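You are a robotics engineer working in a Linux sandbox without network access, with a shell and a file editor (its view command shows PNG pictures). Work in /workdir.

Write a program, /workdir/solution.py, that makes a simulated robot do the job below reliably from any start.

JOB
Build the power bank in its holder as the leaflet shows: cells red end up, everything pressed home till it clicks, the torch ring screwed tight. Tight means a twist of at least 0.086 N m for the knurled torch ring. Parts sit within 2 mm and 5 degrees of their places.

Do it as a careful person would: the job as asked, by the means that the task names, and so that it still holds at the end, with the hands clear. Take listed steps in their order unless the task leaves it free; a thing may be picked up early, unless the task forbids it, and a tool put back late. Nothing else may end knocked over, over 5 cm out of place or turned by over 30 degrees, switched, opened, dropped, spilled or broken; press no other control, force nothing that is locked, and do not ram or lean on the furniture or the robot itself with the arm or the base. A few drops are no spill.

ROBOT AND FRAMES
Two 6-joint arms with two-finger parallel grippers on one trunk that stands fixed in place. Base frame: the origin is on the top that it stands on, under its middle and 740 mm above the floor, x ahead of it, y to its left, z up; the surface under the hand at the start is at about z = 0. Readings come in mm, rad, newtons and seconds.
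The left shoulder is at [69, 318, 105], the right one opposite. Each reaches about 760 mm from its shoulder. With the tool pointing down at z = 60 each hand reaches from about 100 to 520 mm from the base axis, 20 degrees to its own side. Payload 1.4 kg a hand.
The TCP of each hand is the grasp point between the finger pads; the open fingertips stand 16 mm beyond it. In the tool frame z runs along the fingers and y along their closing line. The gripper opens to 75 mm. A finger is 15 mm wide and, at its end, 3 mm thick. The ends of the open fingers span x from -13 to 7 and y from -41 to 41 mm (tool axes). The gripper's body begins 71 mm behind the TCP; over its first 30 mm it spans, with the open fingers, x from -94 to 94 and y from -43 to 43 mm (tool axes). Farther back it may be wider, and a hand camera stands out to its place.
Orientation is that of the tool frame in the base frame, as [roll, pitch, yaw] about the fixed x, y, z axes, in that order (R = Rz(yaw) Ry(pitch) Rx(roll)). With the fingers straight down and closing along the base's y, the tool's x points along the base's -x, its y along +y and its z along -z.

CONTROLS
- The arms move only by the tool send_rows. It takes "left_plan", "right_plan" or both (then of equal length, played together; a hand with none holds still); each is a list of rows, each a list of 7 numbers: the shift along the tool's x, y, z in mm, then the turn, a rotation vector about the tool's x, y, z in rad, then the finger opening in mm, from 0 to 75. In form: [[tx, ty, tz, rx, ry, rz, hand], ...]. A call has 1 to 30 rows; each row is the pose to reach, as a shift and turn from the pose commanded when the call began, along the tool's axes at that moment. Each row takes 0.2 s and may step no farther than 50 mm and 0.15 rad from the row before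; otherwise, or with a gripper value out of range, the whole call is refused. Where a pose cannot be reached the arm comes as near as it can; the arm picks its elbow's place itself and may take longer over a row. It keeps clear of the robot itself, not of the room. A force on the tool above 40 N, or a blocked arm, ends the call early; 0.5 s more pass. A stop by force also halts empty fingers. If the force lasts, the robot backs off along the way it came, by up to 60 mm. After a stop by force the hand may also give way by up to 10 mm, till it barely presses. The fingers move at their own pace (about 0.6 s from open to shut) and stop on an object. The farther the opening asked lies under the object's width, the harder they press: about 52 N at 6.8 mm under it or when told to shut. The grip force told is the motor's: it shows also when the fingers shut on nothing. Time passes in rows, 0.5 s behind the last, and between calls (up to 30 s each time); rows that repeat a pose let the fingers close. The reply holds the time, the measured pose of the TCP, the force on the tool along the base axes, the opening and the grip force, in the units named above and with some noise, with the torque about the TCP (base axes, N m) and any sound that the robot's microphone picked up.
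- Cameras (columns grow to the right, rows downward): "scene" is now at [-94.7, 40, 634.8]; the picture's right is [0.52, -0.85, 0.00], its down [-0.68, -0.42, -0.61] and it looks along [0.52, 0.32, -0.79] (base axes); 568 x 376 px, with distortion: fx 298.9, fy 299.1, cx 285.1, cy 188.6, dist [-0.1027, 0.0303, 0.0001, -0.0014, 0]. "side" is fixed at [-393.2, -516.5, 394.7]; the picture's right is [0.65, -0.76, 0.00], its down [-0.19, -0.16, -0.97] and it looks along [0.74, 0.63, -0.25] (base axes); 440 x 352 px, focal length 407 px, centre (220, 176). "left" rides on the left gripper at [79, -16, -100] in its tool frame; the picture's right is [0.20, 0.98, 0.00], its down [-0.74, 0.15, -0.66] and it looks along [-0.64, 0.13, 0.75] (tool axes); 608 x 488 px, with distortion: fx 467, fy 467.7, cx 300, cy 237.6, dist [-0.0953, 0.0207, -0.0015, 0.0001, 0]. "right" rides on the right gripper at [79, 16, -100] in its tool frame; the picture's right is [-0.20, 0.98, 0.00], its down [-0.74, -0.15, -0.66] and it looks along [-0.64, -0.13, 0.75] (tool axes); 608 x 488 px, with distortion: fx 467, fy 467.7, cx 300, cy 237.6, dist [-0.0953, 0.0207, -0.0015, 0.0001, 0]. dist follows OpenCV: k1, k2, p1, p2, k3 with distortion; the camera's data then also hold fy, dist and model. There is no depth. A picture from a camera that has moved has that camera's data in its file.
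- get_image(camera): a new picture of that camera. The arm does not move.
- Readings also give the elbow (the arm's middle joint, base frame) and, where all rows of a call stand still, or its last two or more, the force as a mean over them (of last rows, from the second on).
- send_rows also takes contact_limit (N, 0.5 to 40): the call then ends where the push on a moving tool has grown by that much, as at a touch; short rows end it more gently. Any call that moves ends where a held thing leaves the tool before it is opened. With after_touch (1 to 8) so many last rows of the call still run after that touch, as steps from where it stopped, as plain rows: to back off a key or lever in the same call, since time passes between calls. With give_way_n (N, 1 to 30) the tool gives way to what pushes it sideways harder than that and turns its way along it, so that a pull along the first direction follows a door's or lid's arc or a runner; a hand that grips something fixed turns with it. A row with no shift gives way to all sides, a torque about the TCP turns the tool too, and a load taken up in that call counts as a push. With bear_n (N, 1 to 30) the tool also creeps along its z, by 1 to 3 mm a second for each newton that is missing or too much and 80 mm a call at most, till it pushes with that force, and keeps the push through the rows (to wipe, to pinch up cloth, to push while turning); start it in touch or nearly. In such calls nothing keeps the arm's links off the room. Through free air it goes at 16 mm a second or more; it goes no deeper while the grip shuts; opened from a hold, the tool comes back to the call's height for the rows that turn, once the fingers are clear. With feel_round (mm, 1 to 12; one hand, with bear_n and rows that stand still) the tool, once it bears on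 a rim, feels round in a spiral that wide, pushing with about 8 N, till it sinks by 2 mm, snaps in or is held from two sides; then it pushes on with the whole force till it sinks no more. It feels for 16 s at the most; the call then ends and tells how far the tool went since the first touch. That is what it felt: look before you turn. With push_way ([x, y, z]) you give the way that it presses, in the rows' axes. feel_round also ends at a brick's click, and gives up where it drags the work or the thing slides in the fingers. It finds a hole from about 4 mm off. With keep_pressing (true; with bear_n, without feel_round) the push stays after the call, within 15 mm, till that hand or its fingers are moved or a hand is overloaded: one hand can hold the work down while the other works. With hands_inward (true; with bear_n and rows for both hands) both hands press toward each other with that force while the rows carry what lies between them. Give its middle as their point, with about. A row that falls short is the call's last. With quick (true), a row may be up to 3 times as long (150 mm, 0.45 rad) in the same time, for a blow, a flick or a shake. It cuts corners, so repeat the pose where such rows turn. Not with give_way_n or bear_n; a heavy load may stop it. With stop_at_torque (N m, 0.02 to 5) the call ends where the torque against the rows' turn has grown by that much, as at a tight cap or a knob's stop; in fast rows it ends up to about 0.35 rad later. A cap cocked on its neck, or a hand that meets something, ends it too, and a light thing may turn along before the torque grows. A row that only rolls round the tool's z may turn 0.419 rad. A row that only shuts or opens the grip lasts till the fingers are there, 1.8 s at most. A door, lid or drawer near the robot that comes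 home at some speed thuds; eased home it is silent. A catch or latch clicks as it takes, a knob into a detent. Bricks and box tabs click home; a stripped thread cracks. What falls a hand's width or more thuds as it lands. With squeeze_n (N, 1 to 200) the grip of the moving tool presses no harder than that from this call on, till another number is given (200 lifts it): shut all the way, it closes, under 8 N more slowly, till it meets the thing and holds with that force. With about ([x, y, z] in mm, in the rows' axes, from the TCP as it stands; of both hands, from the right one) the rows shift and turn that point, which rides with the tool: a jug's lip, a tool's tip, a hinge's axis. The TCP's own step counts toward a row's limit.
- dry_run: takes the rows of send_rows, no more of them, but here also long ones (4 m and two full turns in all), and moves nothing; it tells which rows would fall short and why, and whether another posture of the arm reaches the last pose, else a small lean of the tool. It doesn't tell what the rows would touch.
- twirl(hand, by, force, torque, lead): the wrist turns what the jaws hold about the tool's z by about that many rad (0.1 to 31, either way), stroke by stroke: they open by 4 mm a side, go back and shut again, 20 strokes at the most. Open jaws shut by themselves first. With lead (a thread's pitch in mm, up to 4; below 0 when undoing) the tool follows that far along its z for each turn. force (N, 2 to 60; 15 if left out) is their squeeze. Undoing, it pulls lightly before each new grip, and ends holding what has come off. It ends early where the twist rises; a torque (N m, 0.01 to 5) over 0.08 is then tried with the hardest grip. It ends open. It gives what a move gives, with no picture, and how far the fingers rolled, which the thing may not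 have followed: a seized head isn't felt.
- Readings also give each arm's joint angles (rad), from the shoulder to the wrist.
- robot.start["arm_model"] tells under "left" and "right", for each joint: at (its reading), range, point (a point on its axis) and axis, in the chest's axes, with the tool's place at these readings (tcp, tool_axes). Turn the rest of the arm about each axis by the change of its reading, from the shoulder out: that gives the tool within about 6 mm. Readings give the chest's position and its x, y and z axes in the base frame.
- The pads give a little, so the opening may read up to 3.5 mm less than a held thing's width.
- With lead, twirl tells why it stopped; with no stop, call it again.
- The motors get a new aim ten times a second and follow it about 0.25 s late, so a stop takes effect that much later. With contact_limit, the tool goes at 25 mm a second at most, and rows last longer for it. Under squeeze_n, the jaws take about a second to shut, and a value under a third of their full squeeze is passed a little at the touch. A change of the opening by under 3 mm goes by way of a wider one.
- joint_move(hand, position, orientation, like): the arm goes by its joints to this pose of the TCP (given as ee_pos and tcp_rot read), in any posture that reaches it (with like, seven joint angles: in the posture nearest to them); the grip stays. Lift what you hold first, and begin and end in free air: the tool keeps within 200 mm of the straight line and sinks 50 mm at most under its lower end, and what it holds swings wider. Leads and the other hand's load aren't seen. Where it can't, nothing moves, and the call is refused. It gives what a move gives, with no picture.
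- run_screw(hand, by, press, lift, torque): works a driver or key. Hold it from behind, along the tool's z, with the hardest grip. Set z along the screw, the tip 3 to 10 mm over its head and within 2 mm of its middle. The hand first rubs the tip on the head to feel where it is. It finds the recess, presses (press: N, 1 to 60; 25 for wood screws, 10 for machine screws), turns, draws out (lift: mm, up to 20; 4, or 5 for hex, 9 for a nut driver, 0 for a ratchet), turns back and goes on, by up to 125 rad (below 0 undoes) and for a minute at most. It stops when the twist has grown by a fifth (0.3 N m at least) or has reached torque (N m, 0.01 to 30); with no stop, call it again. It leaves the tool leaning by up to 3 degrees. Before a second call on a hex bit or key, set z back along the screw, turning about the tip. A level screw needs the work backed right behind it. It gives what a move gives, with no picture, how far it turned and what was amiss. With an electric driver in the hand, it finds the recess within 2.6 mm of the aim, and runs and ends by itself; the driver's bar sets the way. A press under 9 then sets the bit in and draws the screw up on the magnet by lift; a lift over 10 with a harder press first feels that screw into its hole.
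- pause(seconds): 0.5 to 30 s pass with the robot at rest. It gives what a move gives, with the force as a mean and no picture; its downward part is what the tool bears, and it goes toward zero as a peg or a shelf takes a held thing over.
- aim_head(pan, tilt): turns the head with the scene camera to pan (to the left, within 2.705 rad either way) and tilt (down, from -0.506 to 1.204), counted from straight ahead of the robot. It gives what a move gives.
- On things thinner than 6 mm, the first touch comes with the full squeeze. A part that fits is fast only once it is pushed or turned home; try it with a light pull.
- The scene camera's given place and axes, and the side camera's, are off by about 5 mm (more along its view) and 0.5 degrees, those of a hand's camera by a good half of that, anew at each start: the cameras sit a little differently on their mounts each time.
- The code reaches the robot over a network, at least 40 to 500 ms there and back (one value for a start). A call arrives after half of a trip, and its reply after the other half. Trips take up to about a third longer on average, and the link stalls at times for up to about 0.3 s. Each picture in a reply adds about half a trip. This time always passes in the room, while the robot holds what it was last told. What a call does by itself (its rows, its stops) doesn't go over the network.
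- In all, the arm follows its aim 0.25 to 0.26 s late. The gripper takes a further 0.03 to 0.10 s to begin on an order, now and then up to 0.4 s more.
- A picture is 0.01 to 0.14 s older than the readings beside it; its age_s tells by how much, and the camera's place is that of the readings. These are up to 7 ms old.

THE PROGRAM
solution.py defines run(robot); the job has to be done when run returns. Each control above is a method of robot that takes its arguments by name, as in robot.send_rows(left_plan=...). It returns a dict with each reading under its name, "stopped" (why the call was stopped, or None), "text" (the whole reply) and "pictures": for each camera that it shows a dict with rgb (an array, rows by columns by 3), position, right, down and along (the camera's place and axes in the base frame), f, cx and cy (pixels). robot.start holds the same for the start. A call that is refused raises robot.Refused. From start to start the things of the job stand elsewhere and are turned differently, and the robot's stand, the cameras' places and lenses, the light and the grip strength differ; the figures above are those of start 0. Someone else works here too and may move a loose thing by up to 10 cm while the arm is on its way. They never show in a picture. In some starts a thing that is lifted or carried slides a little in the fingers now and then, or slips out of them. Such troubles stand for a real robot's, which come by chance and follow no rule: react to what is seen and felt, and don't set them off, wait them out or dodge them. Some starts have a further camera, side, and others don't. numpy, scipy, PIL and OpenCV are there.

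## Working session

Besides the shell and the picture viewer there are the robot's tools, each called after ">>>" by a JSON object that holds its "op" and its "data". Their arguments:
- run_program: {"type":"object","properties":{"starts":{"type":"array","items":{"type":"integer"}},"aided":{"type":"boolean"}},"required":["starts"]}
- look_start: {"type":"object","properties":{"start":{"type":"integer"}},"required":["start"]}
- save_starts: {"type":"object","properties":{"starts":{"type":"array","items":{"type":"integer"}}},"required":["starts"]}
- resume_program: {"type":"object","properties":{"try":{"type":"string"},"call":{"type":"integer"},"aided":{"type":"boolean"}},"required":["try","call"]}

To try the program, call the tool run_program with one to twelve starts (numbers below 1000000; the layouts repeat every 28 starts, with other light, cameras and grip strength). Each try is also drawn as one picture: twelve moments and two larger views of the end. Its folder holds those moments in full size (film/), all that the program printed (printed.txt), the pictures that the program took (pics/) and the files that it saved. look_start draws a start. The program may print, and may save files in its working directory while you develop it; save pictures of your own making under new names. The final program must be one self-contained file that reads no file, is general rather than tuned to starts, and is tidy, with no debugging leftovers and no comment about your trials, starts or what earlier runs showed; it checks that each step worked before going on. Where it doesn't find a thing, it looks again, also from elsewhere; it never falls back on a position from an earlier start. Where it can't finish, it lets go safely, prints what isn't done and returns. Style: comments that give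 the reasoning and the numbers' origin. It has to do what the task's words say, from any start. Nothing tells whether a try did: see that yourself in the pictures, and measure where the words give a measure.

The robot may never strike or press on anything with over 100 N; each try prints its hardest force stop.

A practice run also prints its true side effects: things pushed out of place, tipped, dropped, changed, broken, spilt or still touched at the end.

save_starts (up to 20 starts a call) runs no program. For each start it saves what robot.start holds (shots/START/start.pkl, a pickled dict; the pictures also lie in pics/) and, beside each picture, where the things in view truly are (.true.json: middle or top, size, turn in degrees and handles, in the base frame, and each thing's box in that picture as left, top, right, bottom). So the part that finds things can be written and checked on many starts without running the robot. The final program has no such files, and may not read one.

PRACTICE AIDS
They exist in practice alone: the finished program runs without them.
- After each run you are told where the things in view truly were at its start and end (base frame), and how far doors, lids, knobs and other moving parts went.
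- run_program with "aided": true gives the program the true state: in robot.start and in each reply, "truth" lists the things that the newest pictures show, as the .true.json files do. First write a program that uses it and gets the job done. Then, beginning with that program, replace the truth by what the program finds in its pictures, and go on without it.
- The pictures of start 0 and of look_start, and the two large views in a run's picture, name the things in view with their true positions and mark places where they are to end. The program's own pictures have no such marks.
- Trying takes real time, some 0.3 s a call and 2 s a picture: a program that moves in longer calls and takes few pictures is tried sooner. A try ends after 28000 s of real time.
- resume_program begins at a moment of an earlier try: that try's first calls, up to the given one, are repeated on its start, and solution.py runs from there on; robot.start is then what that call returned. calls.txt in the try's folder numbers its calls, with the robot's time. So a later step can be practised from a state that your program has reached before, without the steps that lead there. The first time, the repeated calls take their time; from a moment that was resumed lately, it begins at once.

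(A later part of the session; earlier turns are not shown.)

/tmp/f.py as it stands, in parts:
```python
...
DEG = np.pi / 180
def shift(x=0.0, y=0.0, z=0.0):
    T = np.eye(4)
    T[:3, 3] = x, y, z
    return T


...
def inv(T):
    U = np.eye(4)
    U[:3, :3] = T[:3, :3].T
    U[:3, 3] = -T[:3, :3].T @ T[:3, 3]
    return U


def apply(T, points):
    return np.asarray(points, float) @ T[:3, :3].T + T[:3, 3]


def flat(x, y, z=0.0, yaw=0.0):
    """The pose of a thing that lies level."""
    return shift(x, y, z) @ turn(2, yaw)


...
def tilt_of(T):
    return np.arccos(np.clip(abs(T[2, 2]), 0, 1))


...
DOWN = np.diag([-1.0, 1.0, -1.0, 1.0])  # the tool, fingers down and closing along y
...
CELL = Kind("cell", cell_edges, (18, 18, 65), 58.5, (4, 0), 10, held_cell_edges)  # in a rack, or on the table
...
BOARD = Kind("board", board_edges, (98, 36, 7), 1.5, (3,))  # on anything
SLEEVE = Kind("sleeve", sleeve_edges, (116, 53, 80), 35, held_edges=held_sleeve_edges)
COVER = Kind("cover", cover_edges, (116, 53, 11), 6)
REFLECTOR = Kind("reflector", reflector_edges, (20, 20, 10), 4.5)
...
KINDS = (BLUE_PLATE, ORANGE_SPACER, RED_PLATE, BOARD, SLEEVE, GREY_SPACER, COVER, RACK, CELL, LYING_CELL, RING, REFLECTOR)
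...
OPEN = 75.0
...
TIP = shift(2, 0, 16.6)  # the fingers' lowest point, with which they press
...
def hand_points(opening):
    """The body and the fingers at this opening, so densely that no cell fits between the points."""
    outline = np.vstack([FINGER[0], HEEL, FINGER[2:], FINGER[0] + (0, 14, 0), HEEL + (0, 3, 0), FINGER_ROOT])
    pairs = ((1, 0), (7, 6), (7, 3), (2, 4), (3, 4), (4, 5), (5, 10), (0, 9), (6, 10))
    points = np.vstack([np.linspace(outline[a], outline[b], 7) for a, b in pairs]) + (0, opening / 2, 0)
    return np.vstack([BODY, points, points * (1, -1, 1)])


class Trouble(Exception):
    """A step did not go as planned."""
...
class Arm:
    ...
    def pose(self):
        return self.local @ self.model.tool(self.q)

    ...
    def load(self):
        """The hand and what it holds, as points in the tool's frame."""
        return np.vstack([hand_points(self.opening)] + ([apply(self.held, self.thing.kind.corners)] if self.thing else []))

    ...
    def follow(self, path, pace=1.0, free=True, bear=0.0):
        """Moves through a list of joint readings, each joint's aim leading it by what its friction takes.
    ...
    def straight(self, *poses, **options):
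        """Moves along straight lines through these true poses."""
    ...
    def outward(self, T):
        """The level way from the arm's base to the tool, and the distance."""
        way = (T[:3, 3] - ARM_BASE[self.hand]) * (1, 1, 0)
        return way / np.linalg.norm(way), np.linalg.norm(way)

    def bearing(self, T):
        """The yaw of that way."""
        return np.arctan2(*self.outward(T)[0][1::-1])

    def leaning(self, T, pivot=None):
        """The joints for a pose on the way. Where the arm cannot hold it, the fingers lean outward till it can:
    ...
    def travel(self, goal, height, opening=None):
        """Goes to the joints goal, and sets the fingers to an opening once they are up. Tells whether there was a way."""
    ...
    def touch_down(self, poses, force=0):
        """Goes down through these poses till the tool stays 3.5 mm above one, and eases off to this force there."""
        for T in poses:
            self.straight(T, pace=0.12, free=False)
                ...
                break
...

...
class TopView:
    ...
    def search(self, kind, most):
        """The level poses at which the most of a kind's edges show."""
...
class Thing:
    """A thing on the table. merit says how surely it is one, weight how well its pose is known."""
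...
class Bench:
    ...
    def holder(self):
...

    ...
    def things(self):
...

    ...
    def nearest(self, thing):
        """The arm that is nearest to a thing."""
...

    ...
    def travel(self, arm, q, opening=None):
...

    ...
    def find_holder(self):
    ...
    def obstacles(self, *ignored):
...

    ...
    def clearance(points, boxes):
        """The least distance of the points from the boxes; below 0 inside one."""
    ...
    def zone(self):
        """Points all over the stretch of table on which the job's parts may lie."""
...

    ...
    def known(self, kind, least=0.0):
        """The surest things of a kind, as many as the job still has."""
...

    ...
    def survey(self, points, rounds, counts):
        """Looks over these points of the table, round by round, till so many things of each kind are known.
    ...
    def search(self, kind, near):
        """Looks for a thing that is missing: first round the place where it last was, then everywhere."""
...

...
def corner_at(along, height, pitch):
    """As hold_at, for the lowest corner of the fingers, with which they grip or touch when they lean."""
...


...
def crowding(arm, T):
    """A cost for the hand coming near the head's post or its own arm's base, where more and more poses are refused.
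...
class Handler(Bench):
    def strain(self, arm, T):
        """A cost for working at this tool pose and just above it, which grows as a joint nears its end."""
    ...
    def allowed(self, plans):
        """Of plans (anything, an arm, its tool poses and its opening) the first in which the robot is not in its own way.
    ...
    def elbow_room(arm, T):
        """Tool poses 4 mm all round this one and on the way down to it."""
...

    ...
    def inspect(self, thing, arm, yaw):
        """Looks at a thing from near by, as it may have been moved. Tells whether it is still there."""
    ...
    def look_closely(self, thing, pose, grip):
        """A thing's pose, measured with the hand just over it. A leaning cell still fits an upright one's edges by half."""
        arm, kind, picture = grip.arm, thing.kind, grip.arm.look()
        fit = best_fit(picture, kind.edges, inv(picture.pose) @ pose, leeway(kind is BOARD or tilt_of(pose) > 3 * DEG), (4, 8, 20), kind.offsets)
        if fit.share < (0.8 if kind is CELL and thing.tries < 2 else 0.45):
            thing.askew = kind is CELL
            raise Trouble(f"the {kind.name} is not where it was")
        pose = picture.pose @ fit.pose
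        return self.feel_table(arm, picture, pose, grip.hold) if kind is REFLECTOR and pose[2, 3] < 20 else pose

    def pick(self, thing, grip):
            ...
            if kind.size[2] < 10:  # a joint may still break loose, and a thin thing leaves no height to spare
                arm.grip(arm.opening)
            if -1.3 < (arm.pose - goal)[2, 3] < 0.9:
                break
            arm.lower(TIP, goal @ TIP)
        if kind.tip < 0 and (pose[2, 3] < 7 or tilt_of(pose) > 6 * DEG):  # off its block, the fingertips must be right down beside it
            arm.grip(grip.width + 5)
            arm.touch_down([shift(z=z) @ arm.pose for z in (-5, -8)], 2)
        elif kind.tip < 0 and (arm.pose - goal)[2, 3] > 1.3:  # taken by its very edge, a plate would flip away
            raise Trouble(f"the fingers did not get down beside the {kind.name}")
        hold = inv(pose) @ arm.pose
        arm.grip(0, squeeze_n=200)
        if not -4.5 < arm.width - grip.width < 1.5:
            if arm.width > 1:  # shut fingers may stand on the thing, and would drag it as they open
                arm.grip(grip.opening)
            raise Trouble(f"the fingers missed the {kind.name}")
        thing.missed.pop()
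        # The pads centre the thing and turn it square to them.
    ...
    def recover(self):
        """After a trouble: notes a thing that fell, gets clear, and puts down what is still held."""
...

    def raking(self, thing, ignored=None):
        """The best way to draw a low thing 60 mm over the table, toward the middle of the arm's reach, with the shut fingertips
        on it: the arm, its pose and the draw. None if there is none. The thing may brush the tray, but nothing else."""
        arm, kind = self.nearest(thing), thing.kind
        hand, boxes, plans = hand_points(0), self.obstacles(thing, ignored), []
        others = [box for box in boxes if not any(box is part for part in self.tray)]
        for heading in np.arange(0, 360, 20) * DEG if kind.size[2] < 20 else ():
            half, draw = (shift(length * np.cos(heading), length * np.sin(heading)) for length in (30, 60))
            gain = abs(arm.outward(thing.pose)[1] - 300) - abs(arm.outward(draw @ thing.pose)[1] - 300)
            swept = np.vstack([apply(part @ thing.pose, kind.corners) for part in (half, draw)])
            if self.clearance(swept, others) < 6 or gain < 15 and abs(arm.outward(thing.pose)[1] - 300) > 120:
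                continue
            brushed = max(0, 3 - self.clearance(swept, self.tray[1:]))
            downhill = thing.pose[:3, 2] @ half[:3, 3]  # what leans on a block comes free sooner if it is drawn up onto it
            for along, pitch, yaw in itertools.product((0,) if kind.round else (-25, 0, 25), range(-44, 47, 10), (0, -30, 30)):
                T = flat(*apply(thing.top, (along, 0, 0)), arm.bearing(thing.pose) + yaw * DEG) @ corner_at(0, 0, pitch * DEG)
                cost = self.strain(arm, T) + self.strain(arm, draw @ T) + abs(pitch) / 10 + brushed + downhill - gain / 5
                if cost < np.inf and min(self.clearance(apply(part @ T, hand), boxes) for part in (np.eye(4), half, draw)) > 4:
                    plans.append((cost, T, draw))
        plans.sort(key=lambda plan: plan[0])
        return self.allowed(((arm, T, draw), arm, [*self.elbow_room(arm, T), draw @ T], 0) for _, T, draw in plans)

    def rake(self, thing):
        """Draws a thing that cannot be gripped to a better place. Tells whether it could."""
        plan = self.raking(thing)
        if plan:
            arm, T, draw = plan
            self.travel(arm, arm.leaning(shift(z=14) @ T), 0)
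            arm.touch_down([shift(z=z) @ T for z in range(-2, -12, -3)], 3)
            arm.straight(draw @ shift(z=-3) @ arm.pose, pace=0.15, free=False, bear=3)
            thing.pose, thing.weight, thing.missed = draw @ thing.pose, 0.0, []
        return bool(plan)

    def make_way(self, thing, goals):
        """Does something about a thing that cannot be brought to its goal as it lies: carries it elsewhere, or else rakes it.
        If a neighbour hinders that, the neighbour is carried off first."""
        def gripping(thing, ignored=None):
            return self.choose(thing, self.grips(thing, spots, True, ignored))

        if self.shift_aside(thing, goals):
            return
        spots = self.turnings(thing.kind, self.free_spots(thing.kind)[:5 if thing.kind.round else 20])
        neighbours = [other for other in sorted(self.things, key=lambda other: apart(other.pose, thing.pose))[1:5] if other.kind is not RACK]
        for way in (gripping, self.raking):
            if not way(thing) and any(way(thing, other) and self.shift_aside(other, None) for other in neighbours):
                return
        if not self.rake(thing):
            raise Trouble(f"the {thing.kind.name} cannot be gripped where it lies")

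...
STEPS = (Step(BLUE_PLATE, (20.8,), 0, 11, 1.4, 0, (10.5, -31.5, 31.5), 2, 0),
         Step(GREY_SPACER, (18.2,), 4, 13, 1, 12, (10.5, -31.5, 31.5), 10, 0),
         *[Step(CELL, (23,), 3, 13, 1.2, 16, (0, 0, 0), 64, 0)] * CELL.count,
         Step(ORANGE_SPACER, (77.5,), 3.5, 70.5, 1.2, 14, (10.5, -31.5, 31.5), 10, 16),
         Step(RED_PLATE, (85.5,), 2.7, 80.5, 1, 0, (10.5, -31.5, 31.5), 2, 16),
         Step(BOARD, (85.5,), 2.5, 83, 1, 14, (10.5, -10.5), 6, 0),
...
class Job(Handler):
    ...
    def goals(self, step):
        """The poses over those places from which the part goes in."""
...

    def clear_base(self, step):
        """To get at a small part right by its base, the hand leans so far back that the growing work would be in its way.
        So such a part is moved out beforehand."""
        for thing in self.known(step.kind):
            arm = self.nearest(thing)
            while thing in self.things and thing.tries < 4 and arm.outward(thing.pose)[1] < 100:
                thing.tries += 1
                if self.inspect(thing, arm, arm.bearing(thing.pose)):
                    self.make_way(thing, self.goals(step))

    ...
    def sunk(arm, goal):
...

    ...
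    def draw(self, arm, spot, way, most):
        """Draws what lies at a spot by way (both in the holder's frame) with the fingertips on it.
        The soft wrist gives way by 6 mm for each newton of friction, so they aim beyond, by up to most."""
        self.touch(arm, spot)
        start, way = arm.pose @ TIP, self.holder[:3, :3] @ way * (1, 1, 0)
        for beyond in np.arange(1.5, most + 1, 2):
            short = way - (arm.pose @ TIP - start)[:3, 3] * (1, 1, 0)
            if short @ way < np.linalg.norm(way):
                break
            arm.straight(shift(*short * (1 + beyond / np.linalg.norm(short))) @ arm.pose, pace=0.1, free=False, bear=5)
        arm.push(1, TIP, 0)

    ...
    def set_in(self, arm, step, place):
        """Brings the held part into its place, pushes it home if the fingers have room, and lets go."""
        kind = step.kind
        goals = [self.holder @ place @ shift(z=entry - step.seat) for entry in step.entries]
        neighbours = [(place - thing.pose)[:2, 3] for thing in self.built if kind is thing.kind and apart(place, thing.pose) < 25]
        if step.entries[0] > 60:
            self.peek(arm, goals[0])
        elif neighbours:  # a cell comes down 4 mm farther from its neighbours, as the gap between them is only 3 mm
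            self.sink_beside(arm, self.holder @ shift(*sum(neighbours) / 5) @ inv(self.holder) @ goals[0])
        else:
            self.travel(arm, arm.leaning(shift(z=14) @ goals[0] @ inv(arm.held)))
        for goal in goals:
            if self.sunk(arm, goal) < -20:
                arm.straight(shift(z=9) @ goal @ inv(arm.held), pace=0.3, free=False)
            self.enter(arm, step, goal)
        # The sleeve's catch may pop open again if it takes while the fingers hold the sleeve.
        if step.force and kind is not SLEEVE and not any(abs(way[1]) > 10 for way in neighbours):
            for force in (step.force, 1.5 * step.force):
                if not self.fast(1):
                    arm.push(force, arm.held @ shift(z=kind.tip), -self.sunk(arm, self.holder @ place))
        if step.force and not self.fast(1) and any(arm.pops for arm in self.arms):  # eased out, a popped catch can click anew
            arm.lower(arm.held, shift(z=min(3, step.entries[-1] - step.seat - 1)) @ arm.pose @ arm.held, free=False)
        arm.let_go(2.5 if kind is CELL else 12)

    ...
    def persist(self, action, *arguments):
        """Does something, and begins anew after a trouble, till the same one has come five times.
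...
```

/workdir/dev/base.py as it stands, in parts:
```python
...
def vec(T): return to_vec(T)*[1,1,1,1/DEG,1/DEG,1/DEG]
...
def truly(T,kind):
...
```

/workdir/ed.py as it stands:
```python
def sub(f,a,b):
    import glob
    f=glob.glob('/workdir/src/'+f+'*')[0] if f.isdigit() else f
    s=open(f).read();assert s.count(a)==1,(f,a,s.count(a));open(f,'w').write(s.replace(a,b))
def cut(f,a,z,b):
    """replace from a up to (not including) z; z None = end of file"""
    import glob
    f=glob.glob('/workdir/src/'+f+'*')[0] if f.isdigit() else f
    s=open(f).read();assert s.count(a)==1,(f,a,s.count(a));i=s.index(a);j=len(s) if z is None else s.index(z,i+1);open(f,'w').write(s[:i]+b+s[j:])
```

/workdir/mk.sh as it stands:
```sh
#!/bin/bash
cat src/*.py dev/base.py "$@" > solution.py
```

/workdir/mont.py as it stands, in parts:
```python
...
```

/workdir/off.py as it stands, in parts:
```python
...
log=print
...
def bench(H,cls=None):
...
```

```bash
cd /workdir; cat > e4.py <<'E'
from ed import *
sub('70','''            arm.straight(shift(*short * (1 + beyond / np.linalg.norm(short))) @ arm.pose, pace=0.1, free=False, bear=5)
''','''            aim = shift(*short * (1 + beyond / np.linalg.norm(short))) @ arm.pose
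            arm.follow([arm.leaning(inv(arm.local) @ aim, TIP)], 0.1, free=False, bear=5)
''')
sub('70','''        for goal in goals:
            if self.sunk(arm, goal) < -20:''','''        if kind is SLEEVE:  # held aslant, it takes the foot a little beyond where the camera has it: 1.4 mm at 20 degrees
            goals[1] = goals[1] @ shift(-4 * arm.held[2, 0])
        for goal in goals:
            if self.sunk(arm, goal) < -20:''')
sub('60','''        """A thing's pose, measured with the hand just over it. A leaning cell still fits an upright one's edges by half."""''',
'''        """A thing's pose, measured with the hand just over it. A leaning cell, or a long part that was moved lengthwise,
        still fits by more than half, so at first only a close fit counts, except for the parts that mirror the hand."""''')
sub('60','if fit.share < (0.8 if kind is CELL and thing.tries < 2 else 0.45):','if fit.share < (0.45 if len(thing.missed) > 1 or kind in (BOARD, COVER, REFLECTOR) else 0.8):')
sub('60','''        elif kind.tip < 0 and (arm.pose - goal)[2, 3] > 1.3:  # taken by its very edge, a plate would flip away
            raise Trouble(f"the fingers did not get down beside the {kind.name}")''',
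'''        elif kind.tip < 0 and not -2.2 < (arm.pose - goal)[2, 3] < 1.3:  # higher, they would flip it; lower, they would keep it from its seat
            raise Trouble(f"the fingers did not get to the right height beside the {kind.name}")''')
cut('60','    def raking(','    def make_way(','''    def raking(self, thing, ignored=None):
        """The best way to draw a low thing 60 mm over the table, toward the middle of the arm's reach, with the fingertips on it:
        the arm, its pose, its opening and the draw. None if there is none. The thing may brush the tray, but nothing else."""
        arm, kind = self.nearest(thing), thing.kind
        boxes, reach, plans = self.obstacles(thing, ignored), arm.outward(thing.pose)[1], []
        others = [box for box in boxes if not any(box is part for part in self.tray)]
        touches = [(along, yaw, 0) for along in ((0,) if kind.round else (-25, 0, 25)) for yaw in (0, -30, 30)]
        if reach < 110:  # one finger of the wide open hand gets nearer to the arm's base
            touches += [(0, yaw, side) for yaw in range(-60, 61, 10) for side in (-1, 1)]
        starts = [(flat(*apply(thing.top, (along, 0, 0)), arm.bearing(thing.pose) + yaw * DEG) @ shift(y=side * (OPEN / 2 + 2))
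                   @ corner_at(0, 0, pitch * DEG), abs(side) * OPEN) for along, yaw, side in touches for pitch in range(-44, 47, 10)]
        starts = [(self.strain(arm, T) + tilt_of(T) / (10 * DEG) + opening / OPEN, T, opening) for T, opening in starts]
        for heading in np.arange(0, 360, 20) * DEG if kind.size[2] < 20 else ():
            half, draw = (shift(length * np.cos(heading), length * np.sin(heading)) for length in (30, 60))
            gain = abs(reach - 300) - abs(arm.outward(draw @ thing.pose)[1] - 300)
            swept = np.vstack([apply(part @ thing.pose, kind.corners) for part in (half, draw)])
            if self.clearance(swept, others) < 6 or gain < 15 and abs(reach - 300) > 120:
                continue
            brushed = max(0, 3 - self.clearance(swept, self.tray[1:]))
            downhill = thing.pose[:3, 2] @ half[:3, 3]  # what leans on a block comes free sooner if it is drawn up onto it
            for cost, T, opening in (start for start in starts if start[0] < np.inf):
                cost += self.strain(arm, draw @ T) + brushed + downhill - gain / 5
                hands = np.vstack([apply(part @ T, hand_points(opening)) for part in (np.eye(4), half, draw)])
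                if cost < np.inf and self.clearance(hands, boxes) > 4:
                    plans.append((cost, T, opening, draw))
        plans.sort(key=lambda plan: plan[0])
        return self.allowed(((arm, T, opening, draw), arm, [*self.elbow_room(arm, T), draw @ T], opening) for _, T, opening, draw in plans)

    def rake(self, thing):
        """Draws a thing that cannot be gripped to a better place. Tells whether it could."""
        plan = self.raking(thing)
        if plan:
            arm, T, opening, draw = plan
            log(" rake", thing.kind.name, vec(T @ TIP @ DOWN), opening, draw[:2, 3])  #D
            self.travel(arm, arm.leaning(shift(z=14) @ T), opening)
            arm.touch_down([shift(z=z) @ T for z in range(-2, -12, -3)], 3)
            arm.straight(draw @ shift(z=-3) @ arm.pose, pace=0.15, free=False, bear=3)
            thing.pose, thing.weight, thing.missed = draw @ thing.pose, 0.0, []
        return bool(plan)

''')
sub('70','''                if self.inspect(thing, arm, arm.bearing(thing.pose)):
''','''                if self.inspect(thing, arm, arm.bearing(thing.pose)) and not (thing.missed and self.rake(thing)):
''')
sub('70','thing.tries < 4 and','thing.tries < 5 and')
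E
python e4.py; cat > dev/mix2.py <<'E'
CAP=330
def main(robot):
    j=Job(robot);j.find_holder()
    def attempt(name,f,*a):
        log('===',name,'t',max(a.reply['clock'] for a in j.arms),'call',robot.n)
        try: j.persist(f,*a)
        except (Trouble,robot.Refused): log('TROUBLE: GAVE UP');j.recover()
    z=j.zone()
    if j.holder[1,3]>200:
        j.survey(z[np.hypot(z[:,0]-170,z[:,1]-320)<170],1,{k:k.count for k in KINDS});j.search(REFLECTOR,shift(150,320))
        refl=j.known(REFLECTOR)[0];arm=j.arms[0]
        def go():
            j.inspect(refl,arm,arm.bearing(refl.pose));log('RAKED',j.rake(refl))
        attempt('rake',go)
        j.inspect(refl,arm,arm.bearing(refl.pose));log('refl now',[vec(t.pose) for t in j.known(REFLECTOR)],truly(refl.pose,REFLECTOR))
    else:
        j.survey(z[np.hypot(z[:,0]-330,z[:,1]-210)<90],1,{k:k.count for k in KINDS})
        old=j.enter
        j.enter=lambda arm,step,goal: old(arm,step,goal@shift(-3))
        attempt('blue',j.put_in,STEPS[0])
E
./mk.sh dev/mix2.py; cat src/*.py | grep -v "#D$" > /tmp/f.py; python chk.py /tmp/f.py; cat > t39.py <<'E'
from off import *
H,ts=pickle.load(open('runs/048_start125/things.pkl','rb'))
j=bench(H,Job);K={k.name:k for k in KINDS};del j.arms[1]
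j.seen=[Thing(K[a],p) for a,p in ts];t=j.known(REFLECTOR)[0]
def al(pl):
    pl=list(pl);print(len(pl));last=[]
    for p in pl:
        if not any(p[0][1] is T for T in last):
            last.append(p[0][1])
            if len(last)<14: print(vec(p[0][1]@TIP@DOWN),p[0][2],p[0][3][:2,3],round(crowding(p[1],p[0][1]),1),p[1].outward(p[0][1])[1].round())
j.allowed=al
t0=time.time();j.raking(t);print(time.time()-t0)
E
python t39.py
```

```text
undefined set()
unused names {'_', 'run', '__init__'}
unused attrs {'normal', 'place', 'points'}
 local seated_reflector_edges {'eye'}
 local search {'score'}
281
[130.14 306.7   12.69  -8.22  23.05  38.65] 0.0 [45.96 38.57] 3.4 78.0
[129.4  306.1   14.57 -11.64  32.65  38.06] 0.0 [45.96 38.57] 2.3 79.0
[132.3  308.47  10.68  -4.79  13.45  39.04] 0.0 [56.38 20.52] 7.1 78.0
[165.11 284.29   8.59  -1.72   3.75  49.22] 75.0 [10.42 59.09] 5.7 108.0
[169.6  289.54   8.59  -2.07   3.64  59.21] 75.0 [10.42 59.09] 6.1 111.0
[167.97 286.78  10.68  -7.24  12.73  58.93] 75.0 [10.42 59.09] 5.6 111.0
[134.79 310.5    8.59  -1.37   3.84  39.22] 0.0 [60.  0.] 12.4 78.0
[173.12 295.49   8.59  -2.42   3.5   69.21] 75.0 [10.42 59.09] 6.7 114.0
[170.75 291.46   8.62   3.1   -5.46  59.18] 75.0 [10.42 59.09] 6.9 111.0
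[173.91 297.58   8.62   3.63  -5.25  69.17] 75.0 [10.42 59.09] 7.2 114.0
[171.98 292.49  10.68  -8.46  12.25  68.88] 75.0 [10.42 59.09] 6.6 114.0
[150.96 274.94  10.68  -3.57  13.69  29.09] 75.0 [10.42 59.09] 3.4 99.0
[170.99 289.88  12.69 -14.49  20.99  68.17] 75.0 [10.42 59.09] 6.3 114.0
9.313663721084595
```

>>> {"op": "run_program", "data": {"starts": [125,69,41,13,102], "aided": true}}

```text
start 125: the program ran to its end; ended at 142 s after 89 calls; force stops 0; side effects: none; picture: runs/049_start125/film.png
truly, at the start (base frame, mm): blue contact plate middle [317.0, 662.0, 13.0], turned -98.0 degrees; red contact plate middle [390.0, 649.0, 13.0], turned -102.0 degrees; grey cell spacer middle [171.0, 622.0, 5.0], turned -135.0 degrees; lithium cell middle [278.0, 345.0, 33.0], turned -162.0 degrees; lithium cell middle [232.0, 225.0, 37.0], turned -48.0 degrees; lithium cell middle [228.0, 185.0, 37.0], turned -1.0 degrees; lithium cell middle [224.0, 145.0, 37.0], turned 46.0 degrees; lithium cell middle [421.0, 82.0, 33.0], turned 54.0 degrees; lithium cell middle [395.0, 490.0, 33.0], turned 36.0 degrees; lithium cell middle [412.0, 338.0, 33.0], turned 97.0 degrees; lithium cell middle [315.0, 213.0, 37.0], turned 107.0 degrees; lithium cell middle [321.0, 173.0, 37.0], turned 154.0 degrees; lithium cell middle [327.0, 133.0, 37.0], turned -159.0 degrees; orange cell spacer middle [416.0, 185.0, 8.0], turned 124.0 degrees; power bank board middle [166.0, 401.0, 7.0], turned -33.0 degrees; blue metal sleeve middle [582.0, 126.0, 40.0], turned -153.0 degrees
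truly, at the end (base frame, mm): blue contact plate middle [317.0, 662.0, 13.0], turned -98.0 degrees; red contact plate middle [390.0, 649.0, 13.0], turned -102.0 degrees; torch reflector middle [127.0, 363.0, 5.0], turned -33.0 degrees; grey cell spacer middle [171.0, 622.0, 5.0], turned -135.0 degrees; lithium cell middle [278.0, 345.0, 33.0], turned -162.0 degrees; lithium cell middle [232.0, 225.0, 37.0], turned -48.0 degrees; lithium cell middle [228.0, 185.0, 37.0], turned -1.0 degrees; lithium cell middle [224.0, 145.0, 37.0], turned 46.0 degrees; lithium cell middle [421.0, 82.0, 33.0], turned 54.0 degrees; lithium cell middle [395.0, 490.0, 33.0], turned 36.0 degrees; lithium cell middle [412.0, 338.0, 33.0], turned 97.0 degrees; lithium cell middle [315.0, 213.0, 37.0], turned 107.0 degrees; lithium cell middle [321.0, 173.0, 37.0], turned 154.0 degrees; lithium cell middle [327.0, 133.0, 37.0], turned -159.0 degrees; orange cell spacer middle [416.0, 185.0, 8.0], turned 124.0 degrees; power bank board middle [166.0, 401.0, 7.0], turned -33.0 degrees

start 69: the program ran to its end; ended at 132 s after 89 calls; force stops 0; side effects: none; picture: runs/049_start69/film.png
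truly, at the start (base frame, mm): blue contact plate middle [317.0, 662.0, 13.0], turned -98.0 degrees; red contact plate middle [390.0, 649.0, 13.0], turned -102.0 degrees; torch reflector middle [139.0, 318.0, 5.0], turned -35.0 degrees; grey cell spacer middle [171.0, 622.0, 5.0], turned -135.0 degrees; lithium cell middle [278.0, 345.0, 33.0], turned -162.0 degrees; lithium cell middle [232.0, 225.0, 37.0], turned -48.0 degrees; lithium cell middle [228.0, 185.0, 37.0], turned -1.0 degrees; lithium cell middle [224.0, 145.0, 37.0], turned 46.0 degrees; lithium cell middle [421.0, 82.0, 33.0], turned 54.0 degrees; lithium cell middle [395.0, 490.0, 33.0], turned 36.0 degrees; lithium cell middle [412.0, 338.0, 33.0], turned 97.0 degrees; lithium cell middle [315.0, 213.0, 37.0], turned 107.0 degrees; lithium cell middle [321.0, 173.0, 37.0], turned 154.0 degrees; lithium cell middle [327.0, 133.0, 37.0], turned -159.0 degrees; orange cell spacer middle [416.0, 185.0, 8.0], turned 124.0 degrees; power bank board middle [166.0, 401.0, 7.0], turned -33.0 degrees
truly, at the end (base frame, mm): blue contact plate middle [317.0, 662.0, 13.0], turned -98.0 degrees; red contact plate middle [390.0, 649.0, 13.0], turned -102.0 degrees; torch reflector middle [129.0, 366.0, 5.0], turned -33.0 degrees; grey cell spacer middle [171.0, 622.0, 5.0], turned -135.0 degrees; lithium cell middle [278.0, 345.0, 33.0], turned -162.0 degrees; lithium cell middle [232.0, 225.0, 37.0], turned -48.0 degrees; lithium cell middle [228.0, 185.0, 37.0], turned -1.0 degrees; lithium cell middle [224.0, 145.0, 37.0], turned 46.0 degrees; lithium cell middle [421.0, 82.0, 33.0], turned 54.0 degrees; lithium cell middle [395.0, 490.0, 33.0], turned 36.0 degrees; lithium cell middle [412.0,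 338.0, 33.0], turned 97.0 degrees; lithium cell middle [315.0, 213.0, 37.0], turned 107.0 degrees; lithium cell middle [321.0, 173.0, 37.0], turned 154.0 degrees; lithium cell middle [327.0, 133.0, 37.0], turned -159.0 degrees; orange cell spacer middle [416.0, 185.0, 8.0], turned 124.0 degrees; power bank board middle [166.0, 401.0, 7.0], turned -33.0 degrees

start 41: the program ran to its end; ended at 147 s after 86 calls; force stops 0; side effects: none; picture: runs/049_start41/film.png
truly, at the start (base frame, mm): blue contact plate middle [317.0, 662.0, 13.0], turned -98.0 degrees; red contact plate middle [390.0, 649.0, 13.0], turned -102.0 degrees; torch reflector middle [139.0, 318.0, 5.0], turned -35.0 degrees; grey cell spacer middle [171.0, 622.0, 5.0], turned -135.0 degrees; lithium cell middle [278.0, 345.0, 33.0], turned -162.0 degrees; lithium cell middle [232.0, 225.0, 37.0], turned -48.0 degrees; lithium cell middle [228.0, 185.0, 37.0], turned -1.0 degrees; lithium cell middle [224.0, 145.0, 37.0], turned 46.0 degrees; lithium cell middle [421.0, 82.0, 33.0], turned 54.0 degrees; lithium cell middle [395.0, 490.0, 33.0], turned 36.0 degrees; lithium cell middle [412.0, 338.0, 33.0], turned 97.0 degrees; lithium cell middle [315.0, 213.0, 37.0], turned 107.0 degrees; lithium cell middle [321.0, 173.0, 37.0], turned 154.0 degrees; lithium cell middle [327.0, 133.0, 37.0], turned -159.0 degrees; orange cell spacer middle [416.0, 185.0, 8.0], turned 124.0 degrees; power bank board middle [166.0, 401.0, 7.0], turned -33.0 degrees
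truly, at the end (base frame, mm): blue contact plate middle [317.0, 662.0, 13.0], turned -98.0 degrees; red contact plate middle [390.0, 649.0, 13.0], turned -102.0 degrees; torch reflector middle [126.0, 364.0, 5.0], turned -33.0 degrees; grey cell spacer middle [171.0, 622.0, 5.0], turned -135.0 degrees; lithium cell middle [278.0, 345.0, 33.0], turned -162.0 degrees; lithium cell middle [232.0, 225.0, 37.0], turned -48.0 degrees; lithium cell middle [228.0, 185.0, 37.0], turned -1.0 degrees; lithium cell middle [224.0, 145.0, 37.0], turned 46.0 degrees; lithium cell middle [421.0, 82.0, 33.0], turned 54.0 degrees; lithium cell middle [395.0, 490.0, 33.0], turned 36.0 degrees; lithium cell middle [412.0, 338.0, 33.0], turned 97.0 degrees; lithium cell middle [315.0, 213.0, 37.0], turned 107.0 degrees; lithium cell middle [321.0, 173.0, 37.0], turned 154.0 degrees; lithium cell middle [327.0, 133.0, 37.0], turned -159.0 degrees; orange cell spacer middle [416.0, 185.0, 8.0], turned 124.0 degrees; power bank board middle [166.0, 401.0, 7.0], turned -33.0 degrees

start 13: the program ran to its end; ended at 167 s after 90 calls; force stops 0; side effects: none; picture: runs/049_start13/film.png
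truly, at the start (base frame, mm): blue contact plate middle [317.0, 662.0, 13.0], turned -98.0 degrees; red contact plate middle [390.0, 649.0, 13.0], turned -102.0 degrees; torch reflector middle [139.0, 318.0, 5.0], turned -35.0 degrees; grey cell spacer middle [171.0, 622.0, 5.0], turned -135.0 degrees; lithium cell middle [278.0, 345.0, 33.0], turned -162.0 degrees; lithium cell middle [232.0, 225.0, 37.0], turned -48.0 degrees; lithium cell middle [228.0, 185.0, 37.0], turned -1.0 degrees; lithium cell middle [224.0, 145.0, 37.0], turned 46.0 degrees; lithium cell middle [421.0, 82.0, 33.0], turned 54.0 degrees; lithium cell middle [395.0, 490.0, 33.0], turned 36.0 degrees; lithium cell middle [412.0, 338.0, 33.0], turned 97.0 degrees; lithium cell middle [315.0, 213.0, 37.0], turned 107.0 degrees; lithium cell middle [321.0, 173.0, 37.0], turned 154.0 degrees; lithium cell middle [327.0, 133.0, 37.0], turned -159.0 degrees; orange cell spacer middle [416.0, 185.0, 8.0], turned 124.0 degrees; power bank board middle [166.0, 401.0, 7.0], turned -33.0 degrees
truly, at the end (base frame, mm): blue contact plate middle [317.0, 662.0, 13.0], turned -98.0 degrees; red contact plate middle [390.0, 649.0, 13.0], turned -102.0 degrees; torch reflector middle [128.0, 365.0, 5.0], turned -33.0 degrees; grey cell spacer middle [171.0, 622.0, 5.0], turned -135.0 degrees; lithium cell middle [278.0, 345.0, 33.0], turned -162.0 degrees; lithium cell middle [232.0, 225.0, 37.0], turned -48.0 degrees; lithium cell middle [228.0, 185.0, 37.0], turned -1.0 degrees; lithium cell middle [224.0, 145.0, 37.0], turned 46.0 degrees; lithium cell middle [421.0, 82.0, 33.0], turned 54.0 degrees; lithium cell middle [395.0, 490.0, 33.0], turned 36.0 degrees; lithium cell middle [412.0,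 338.0, 33.0], turned 97.0 degrees; lithium cell middle [315.0, 213.0, 37.0], turned 107.0 degrees; lithium cell middle [321.0, 173.0, 37.0], turned 154.0 degrees; lithium cell middle [327.0, 133.0, 37.0], turned -159.0 degrees; orange cell spacer middle [416.0, 185.0, 8.0], turned 124.0 degrees; power bank board middle [166.0, 401.0, 7.0], turned -33.0 degrees

start 102: the program ran to its end; ended at 164 s after 105 calls; force stops 0; side effects: none; picture: runs/049_start102/film.png
truly, at the start (base frame, mm): blue contact plate middle [307.0, 226.0, 13.0], turned -122.0 degrees; red contact plate middle [369.0, 185.0, 13.0], turned -126.0 degrees; torch reflector middle [163.0, -415.0, 5.0], turned -138.0 degrees; grey cell spacer middle [208.0, -37.0, 5.0], turned -16.0 degrees; lithium cell middle [278.0, -201.0, 37.0], turned -91.0 degrees; lithium cell middle [277.0, -241.0, 37.0], turned -44.0 degrees; lithium cell middle [277.0, -281.0, 37.0], turned 3.0 degrees; lithium cell middle [276.0, -321.0, 37.0], turned 50.0 degrees; lithium cell middle [212.0, -359.0, 33.0], turned -1.0 degrees; lithium cell middle [545.0, -155.0, 33.0], turned 12.0 degrees; lithium cell middle [389.0, -211.0, 37.0], turned 29.0 degrees; lithium cell middle [374.0, -248.0, 37.0], turned 76.0 degrees; lithium cell middle [359.0, -286.0, 37.0], turned 123.0 degrees; lithium cell middle [344.0, -323.0, 37.0], turned 170.0 degrees; orange cell spacer middle [133.0, -184.0, 8.0], turned 79.0 degrees; power bank board middle [430.0, 143.0, 16.0], turned -122.0 degrees
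truly, at the end (base frame, mm): blue contact plate middle [315.0, -71.0, 12.0], turned 90.0 degrees; red contact plate middle [369.0, 185.0, 13.0], turned -126.0 degrees; torch reflector middle [163.0, -415.0, 5.0], turned -138.0 degrees; grey cell spacer middle [208.0, -37.0, 5.0], turned -16.0 degrees; lithium cell middle [278.0, -201.0, 37.0], turned -91.0 degrees; lithium cell middle [277.0, -241.0, 37.0], turned -44.0 degrees; lithium cell middle [277.0, -281.0, 37.0], turned 3.0 degrees; lithium cell middle [276.0, -321.0, 37.0], turned 50.0 degrees; lithium cell middle [212.0, -359.0, 33.0], turned -1.0 degrees; lithium cell middle [545.0, -155.0, 33.0], turned 12.0 degrees; lithium cell middle [389.0, -211.0, 37.0], turned 29.0 degrees; lithium cell middle [374.0, -248.0, 37.0], turned 76.0 degrees; lithium cell middle [359.0, -286.0, 37.0], turned 123.0 degrees; lithium cell middle [344.0, -323.0, 37.0], turned 170.0 degrees; orange cell spacer middle [133.0, -184.0, 8.0], turned 79.0 degrees; power bank board middle [430.0, 143.0, 16.0], turned -122.0 degrees
```

```bash
cd /workdir; for s in 125 69 41 13 102; do echo == $s $(grep -c dry_run runs/049_start$s/log.txt); awk '/===/{p=1} p' runs/049_start$s/log.txt | grep -v "lined\|fix\|held\|File\|dry_run\|close\| at " | cut -c1-190 | head -30; done
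```

```text
== 125 5
=== rake t 110.4 call 71
 inspect True [139.03 314.81  -1.41  -0.44   0.36  -0.  ] moved [ 0.05 -1.94  2.77] things 18
 rake reflector [172.94 292.07  14.81 -20.92  29.54  68.42] 75.0 [-10.42  59.09]
  down [-0.63 -0.74  2.65]
  down [-1.21 -2.99  5.51]
RAKED True
 inspect True [127.57 361.66  -0.37   0.11  -0.02  -0.  ] moved [ -1.04 -12.24   1.04] things 18
refl now [array([127.57, 361.66,  -0.37,   0.11,  -0.02,  -0.  ])] [([127.0, 363.0, 5.0], -33.0, 0)]
end 89 calls 162 s, cpu 31
== 69 8
=== rake t 95.9 call 67
 inspect True [136.36 315.64  -1.36  -0.32   0.11   0.  ] moved [ 0.81 -3.07  2.77] things 15
 rake reflector [170.61 293.45  14.85 -21.2   29.41  69.35] 75.0 [-10.42  59.09]
  down [-0.75 -2.47  2.86]
  down [-1.32 -2.74  5.6 ]
RAKED True
 inspect True [125.88 365.27  -1.13   0.2    0.26   0.01] moved [-0.06 -9.46  0.23] things 15
refl now [array([125.88, 365.27,  -1.13,   0.2 ,   0.26,   0.01])] [([129.0, 366.0, 5.0], -33.0, 0)]
end 89 calls 155 s, cpu 29
== 41 5
=== rake t 112.2 call 68
 inspect True [137.94 316.11  -1.38  -0.4    0.19  -0.  ] moved [ 3.13  1.72 -0.33] things 16
 rake reflector [167.86 288.39  14.83 -18.28  30.61  59.79] 75.0 [-10.42  59.09]
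  down [-1.51 -0.98  2.3 ]
  down [-2.25 -2.12  5.35]
RAKED True
 inspect True [125.96 364.88  -0.41   0.17  -0.03   0.  ] moved [ -1.56 -10.32   0.97] things 16
refl now [array([125.96, 364.88,  -0.41,   0.17,  -0.03,   0.  ])] [([126.0, 364.0, 5.0], -33.0, 0)]
end 86 calls 163 s, cpu 29
== 13 5
=== rake t 130.7 call 72
 inspect True [138.29 314.06  -1.06  -0.31   0.26  -0.  ] moved [ 1.07 -2.21  2.67] things 19
 rake reflector [172.34 291.95  13.27 -14.69  20.91  69.1 ] 75.0 [-10.42  59.09]
  down [-1.09 -0.47  2.82]
  down [-1.67 -1.46  5.41]
RAKED True
 inspect True [126.8  362.32  -0.46   0.12   0.16   0.  ] moved [ -1.08 -10.83   0.6 ] things 19
refl now [array([126.8 , 362.32,  -0.46,   0.12,   0.16,   0.  ])] [([128.0, 365.0, 5.0], -33.0, 0)]
end 90 calls 174 s, cpu 31
== 102 0
=== blue t 98.3 call 66
 inspect True [307.81 228.69  12.76  -0.3    0.17  57.87] moved [ 0.2  -0.29 -1.22] things 4
 grip 3.7 left [  1.48   0.    -1.22   0.   -10.     0.  ] 60.0 q [-14.04  -1.11  36.86 -41.28   7.74  67.47]
 entered [-0.44 -0.3   3.59 -0.06  0.04 -0.15]
 measure blue contact plate 0.98 [-1.87  0.62  2.96  0.57  4.14 -0.17] [([315.0, -68.0, 16.0], 90.0, 4)]
  drag [-0.91 -3.72 -0.  ] [-0.91 -3.72 -0.  ]
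  drag [-0.91 -3.72 -0.  ] [-0.07 -3.    0.  ]
  drag [-0.91 -3.72 -0.  ] [ 0.37 -3.16  0.  ]
  drag [-0.91 -3.72 -0.  ] [ 0.05 -2.79  0.  ]
  drag [-0.91 -3.72 -0.  ] [0.75 1.38 0.  ]
 measure blue contact plate 0.82 [ 0.88 -0.48  0.04  0.68  0.14  0.09] [([315.0, -71.0, 12.0], 90.0, 0)]
end 105 calls 168 s, cpu 17
```

```bash
cd /workdir && ls && wc -l src/*.py && cat mk.sh && cat dev/mix2.py
```

```text
cal1.pkl
chk.py
data.py
dev
dry.pkl
dump.py
dump.txt
e.py
e1.py
e2.py
e3.py
e4.py
e50.py
e51.py
e52.py
ed.py
fit9.pkl
fo.sh
kt.py
lay
lay.txt
lg.sh
mk.sh
mont.py
off.py
old
ov.sh
pics
runs
shapes_dev.py
shots
show.py
sight.pkl
solution.py
sq.sh
src
src_030b
src_032
src_033
src_038
src_041
src_043
src_044
src_046
src_048
start0
t1.py
t10.py
t11.py
t12.py
t13.py
t14.py
t15.py
t16.py
t17.py
t18.py
t19.py
t2.py
t20.py
t21.py
t22.py
t23.py
t3.py
t30.py
t31.py
t32.py
t33.py
t34.py
t35.py
t36.py
t37.py
t38.py
t39.py
t4.py
t40.py
t41.py
t42.py
t43.py
t44.py
t45.py
t46.py
t47.py
t48.py
t49.py
t5.py
t50.py
t51.py
t52.py
t53.py
t54.py
t55.py
t56.py
t57.py
t58.py
t59.py
t6.py
t7.py
t8.py
t9.py
top.py
v
   138 src/10_kin.py
   189 src/20_cam.py
   185 src/30_parts.py
   182 src/40_arm.py
   385 src/45_move.py
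   170 src/50_find.py
   298 src/55_bench.py
   460 src/60_plan.py
   415 src/70_job.py
  2422 total
#!/bin/bash
cat src/*.py dev/base.py "$@" > solution.py
CAP=330
def main(robot):
    j=Job(robot);j.find_holder()
    def attempt(name,f,*a):
        log('===',name,'t',max(a.reply['clock'] for a in j.arms),'call',robot.n)
        try: j.persist(f,*a)
        except (Trouble,robot.Refused): log('TROUBLE: GAVE UP');j.recover()
    z=j.zone()
    if j.holder[1,3]>200:
        j.survey(z[np.hypot(z[:,0]-170,z[:,1]-320)<170],1,{k:k.count for k in KINDS});j.search(REFLECTOR,shift(150,320))
        refl=j.known(REFLECTOR)[0];arm=j.arms[0]
        def go():
            j.inspect(refl,arm,arm.bearing(refl.pose));log('RAKED',j.rake(refl))
        attempt('rake',go)
        j.inspect(refl,arm,arm.bearing(refl.pose));log('refl now',[vec(t.pose) for t in j.known(REFLECTOR)],truly(refl.pose,REFLECTOR))
    else:
        j.survey(z[np.hypot(z[:,0]-330,z[:,1]-210)<90],1,{k:k.count for k in KINDS})
        old=j.enter
        j.enter=lambda arm,step,goal: old(arm,step,goal@shift(-3))
        attempt('blue',j.put_in,STEPS[0])
```

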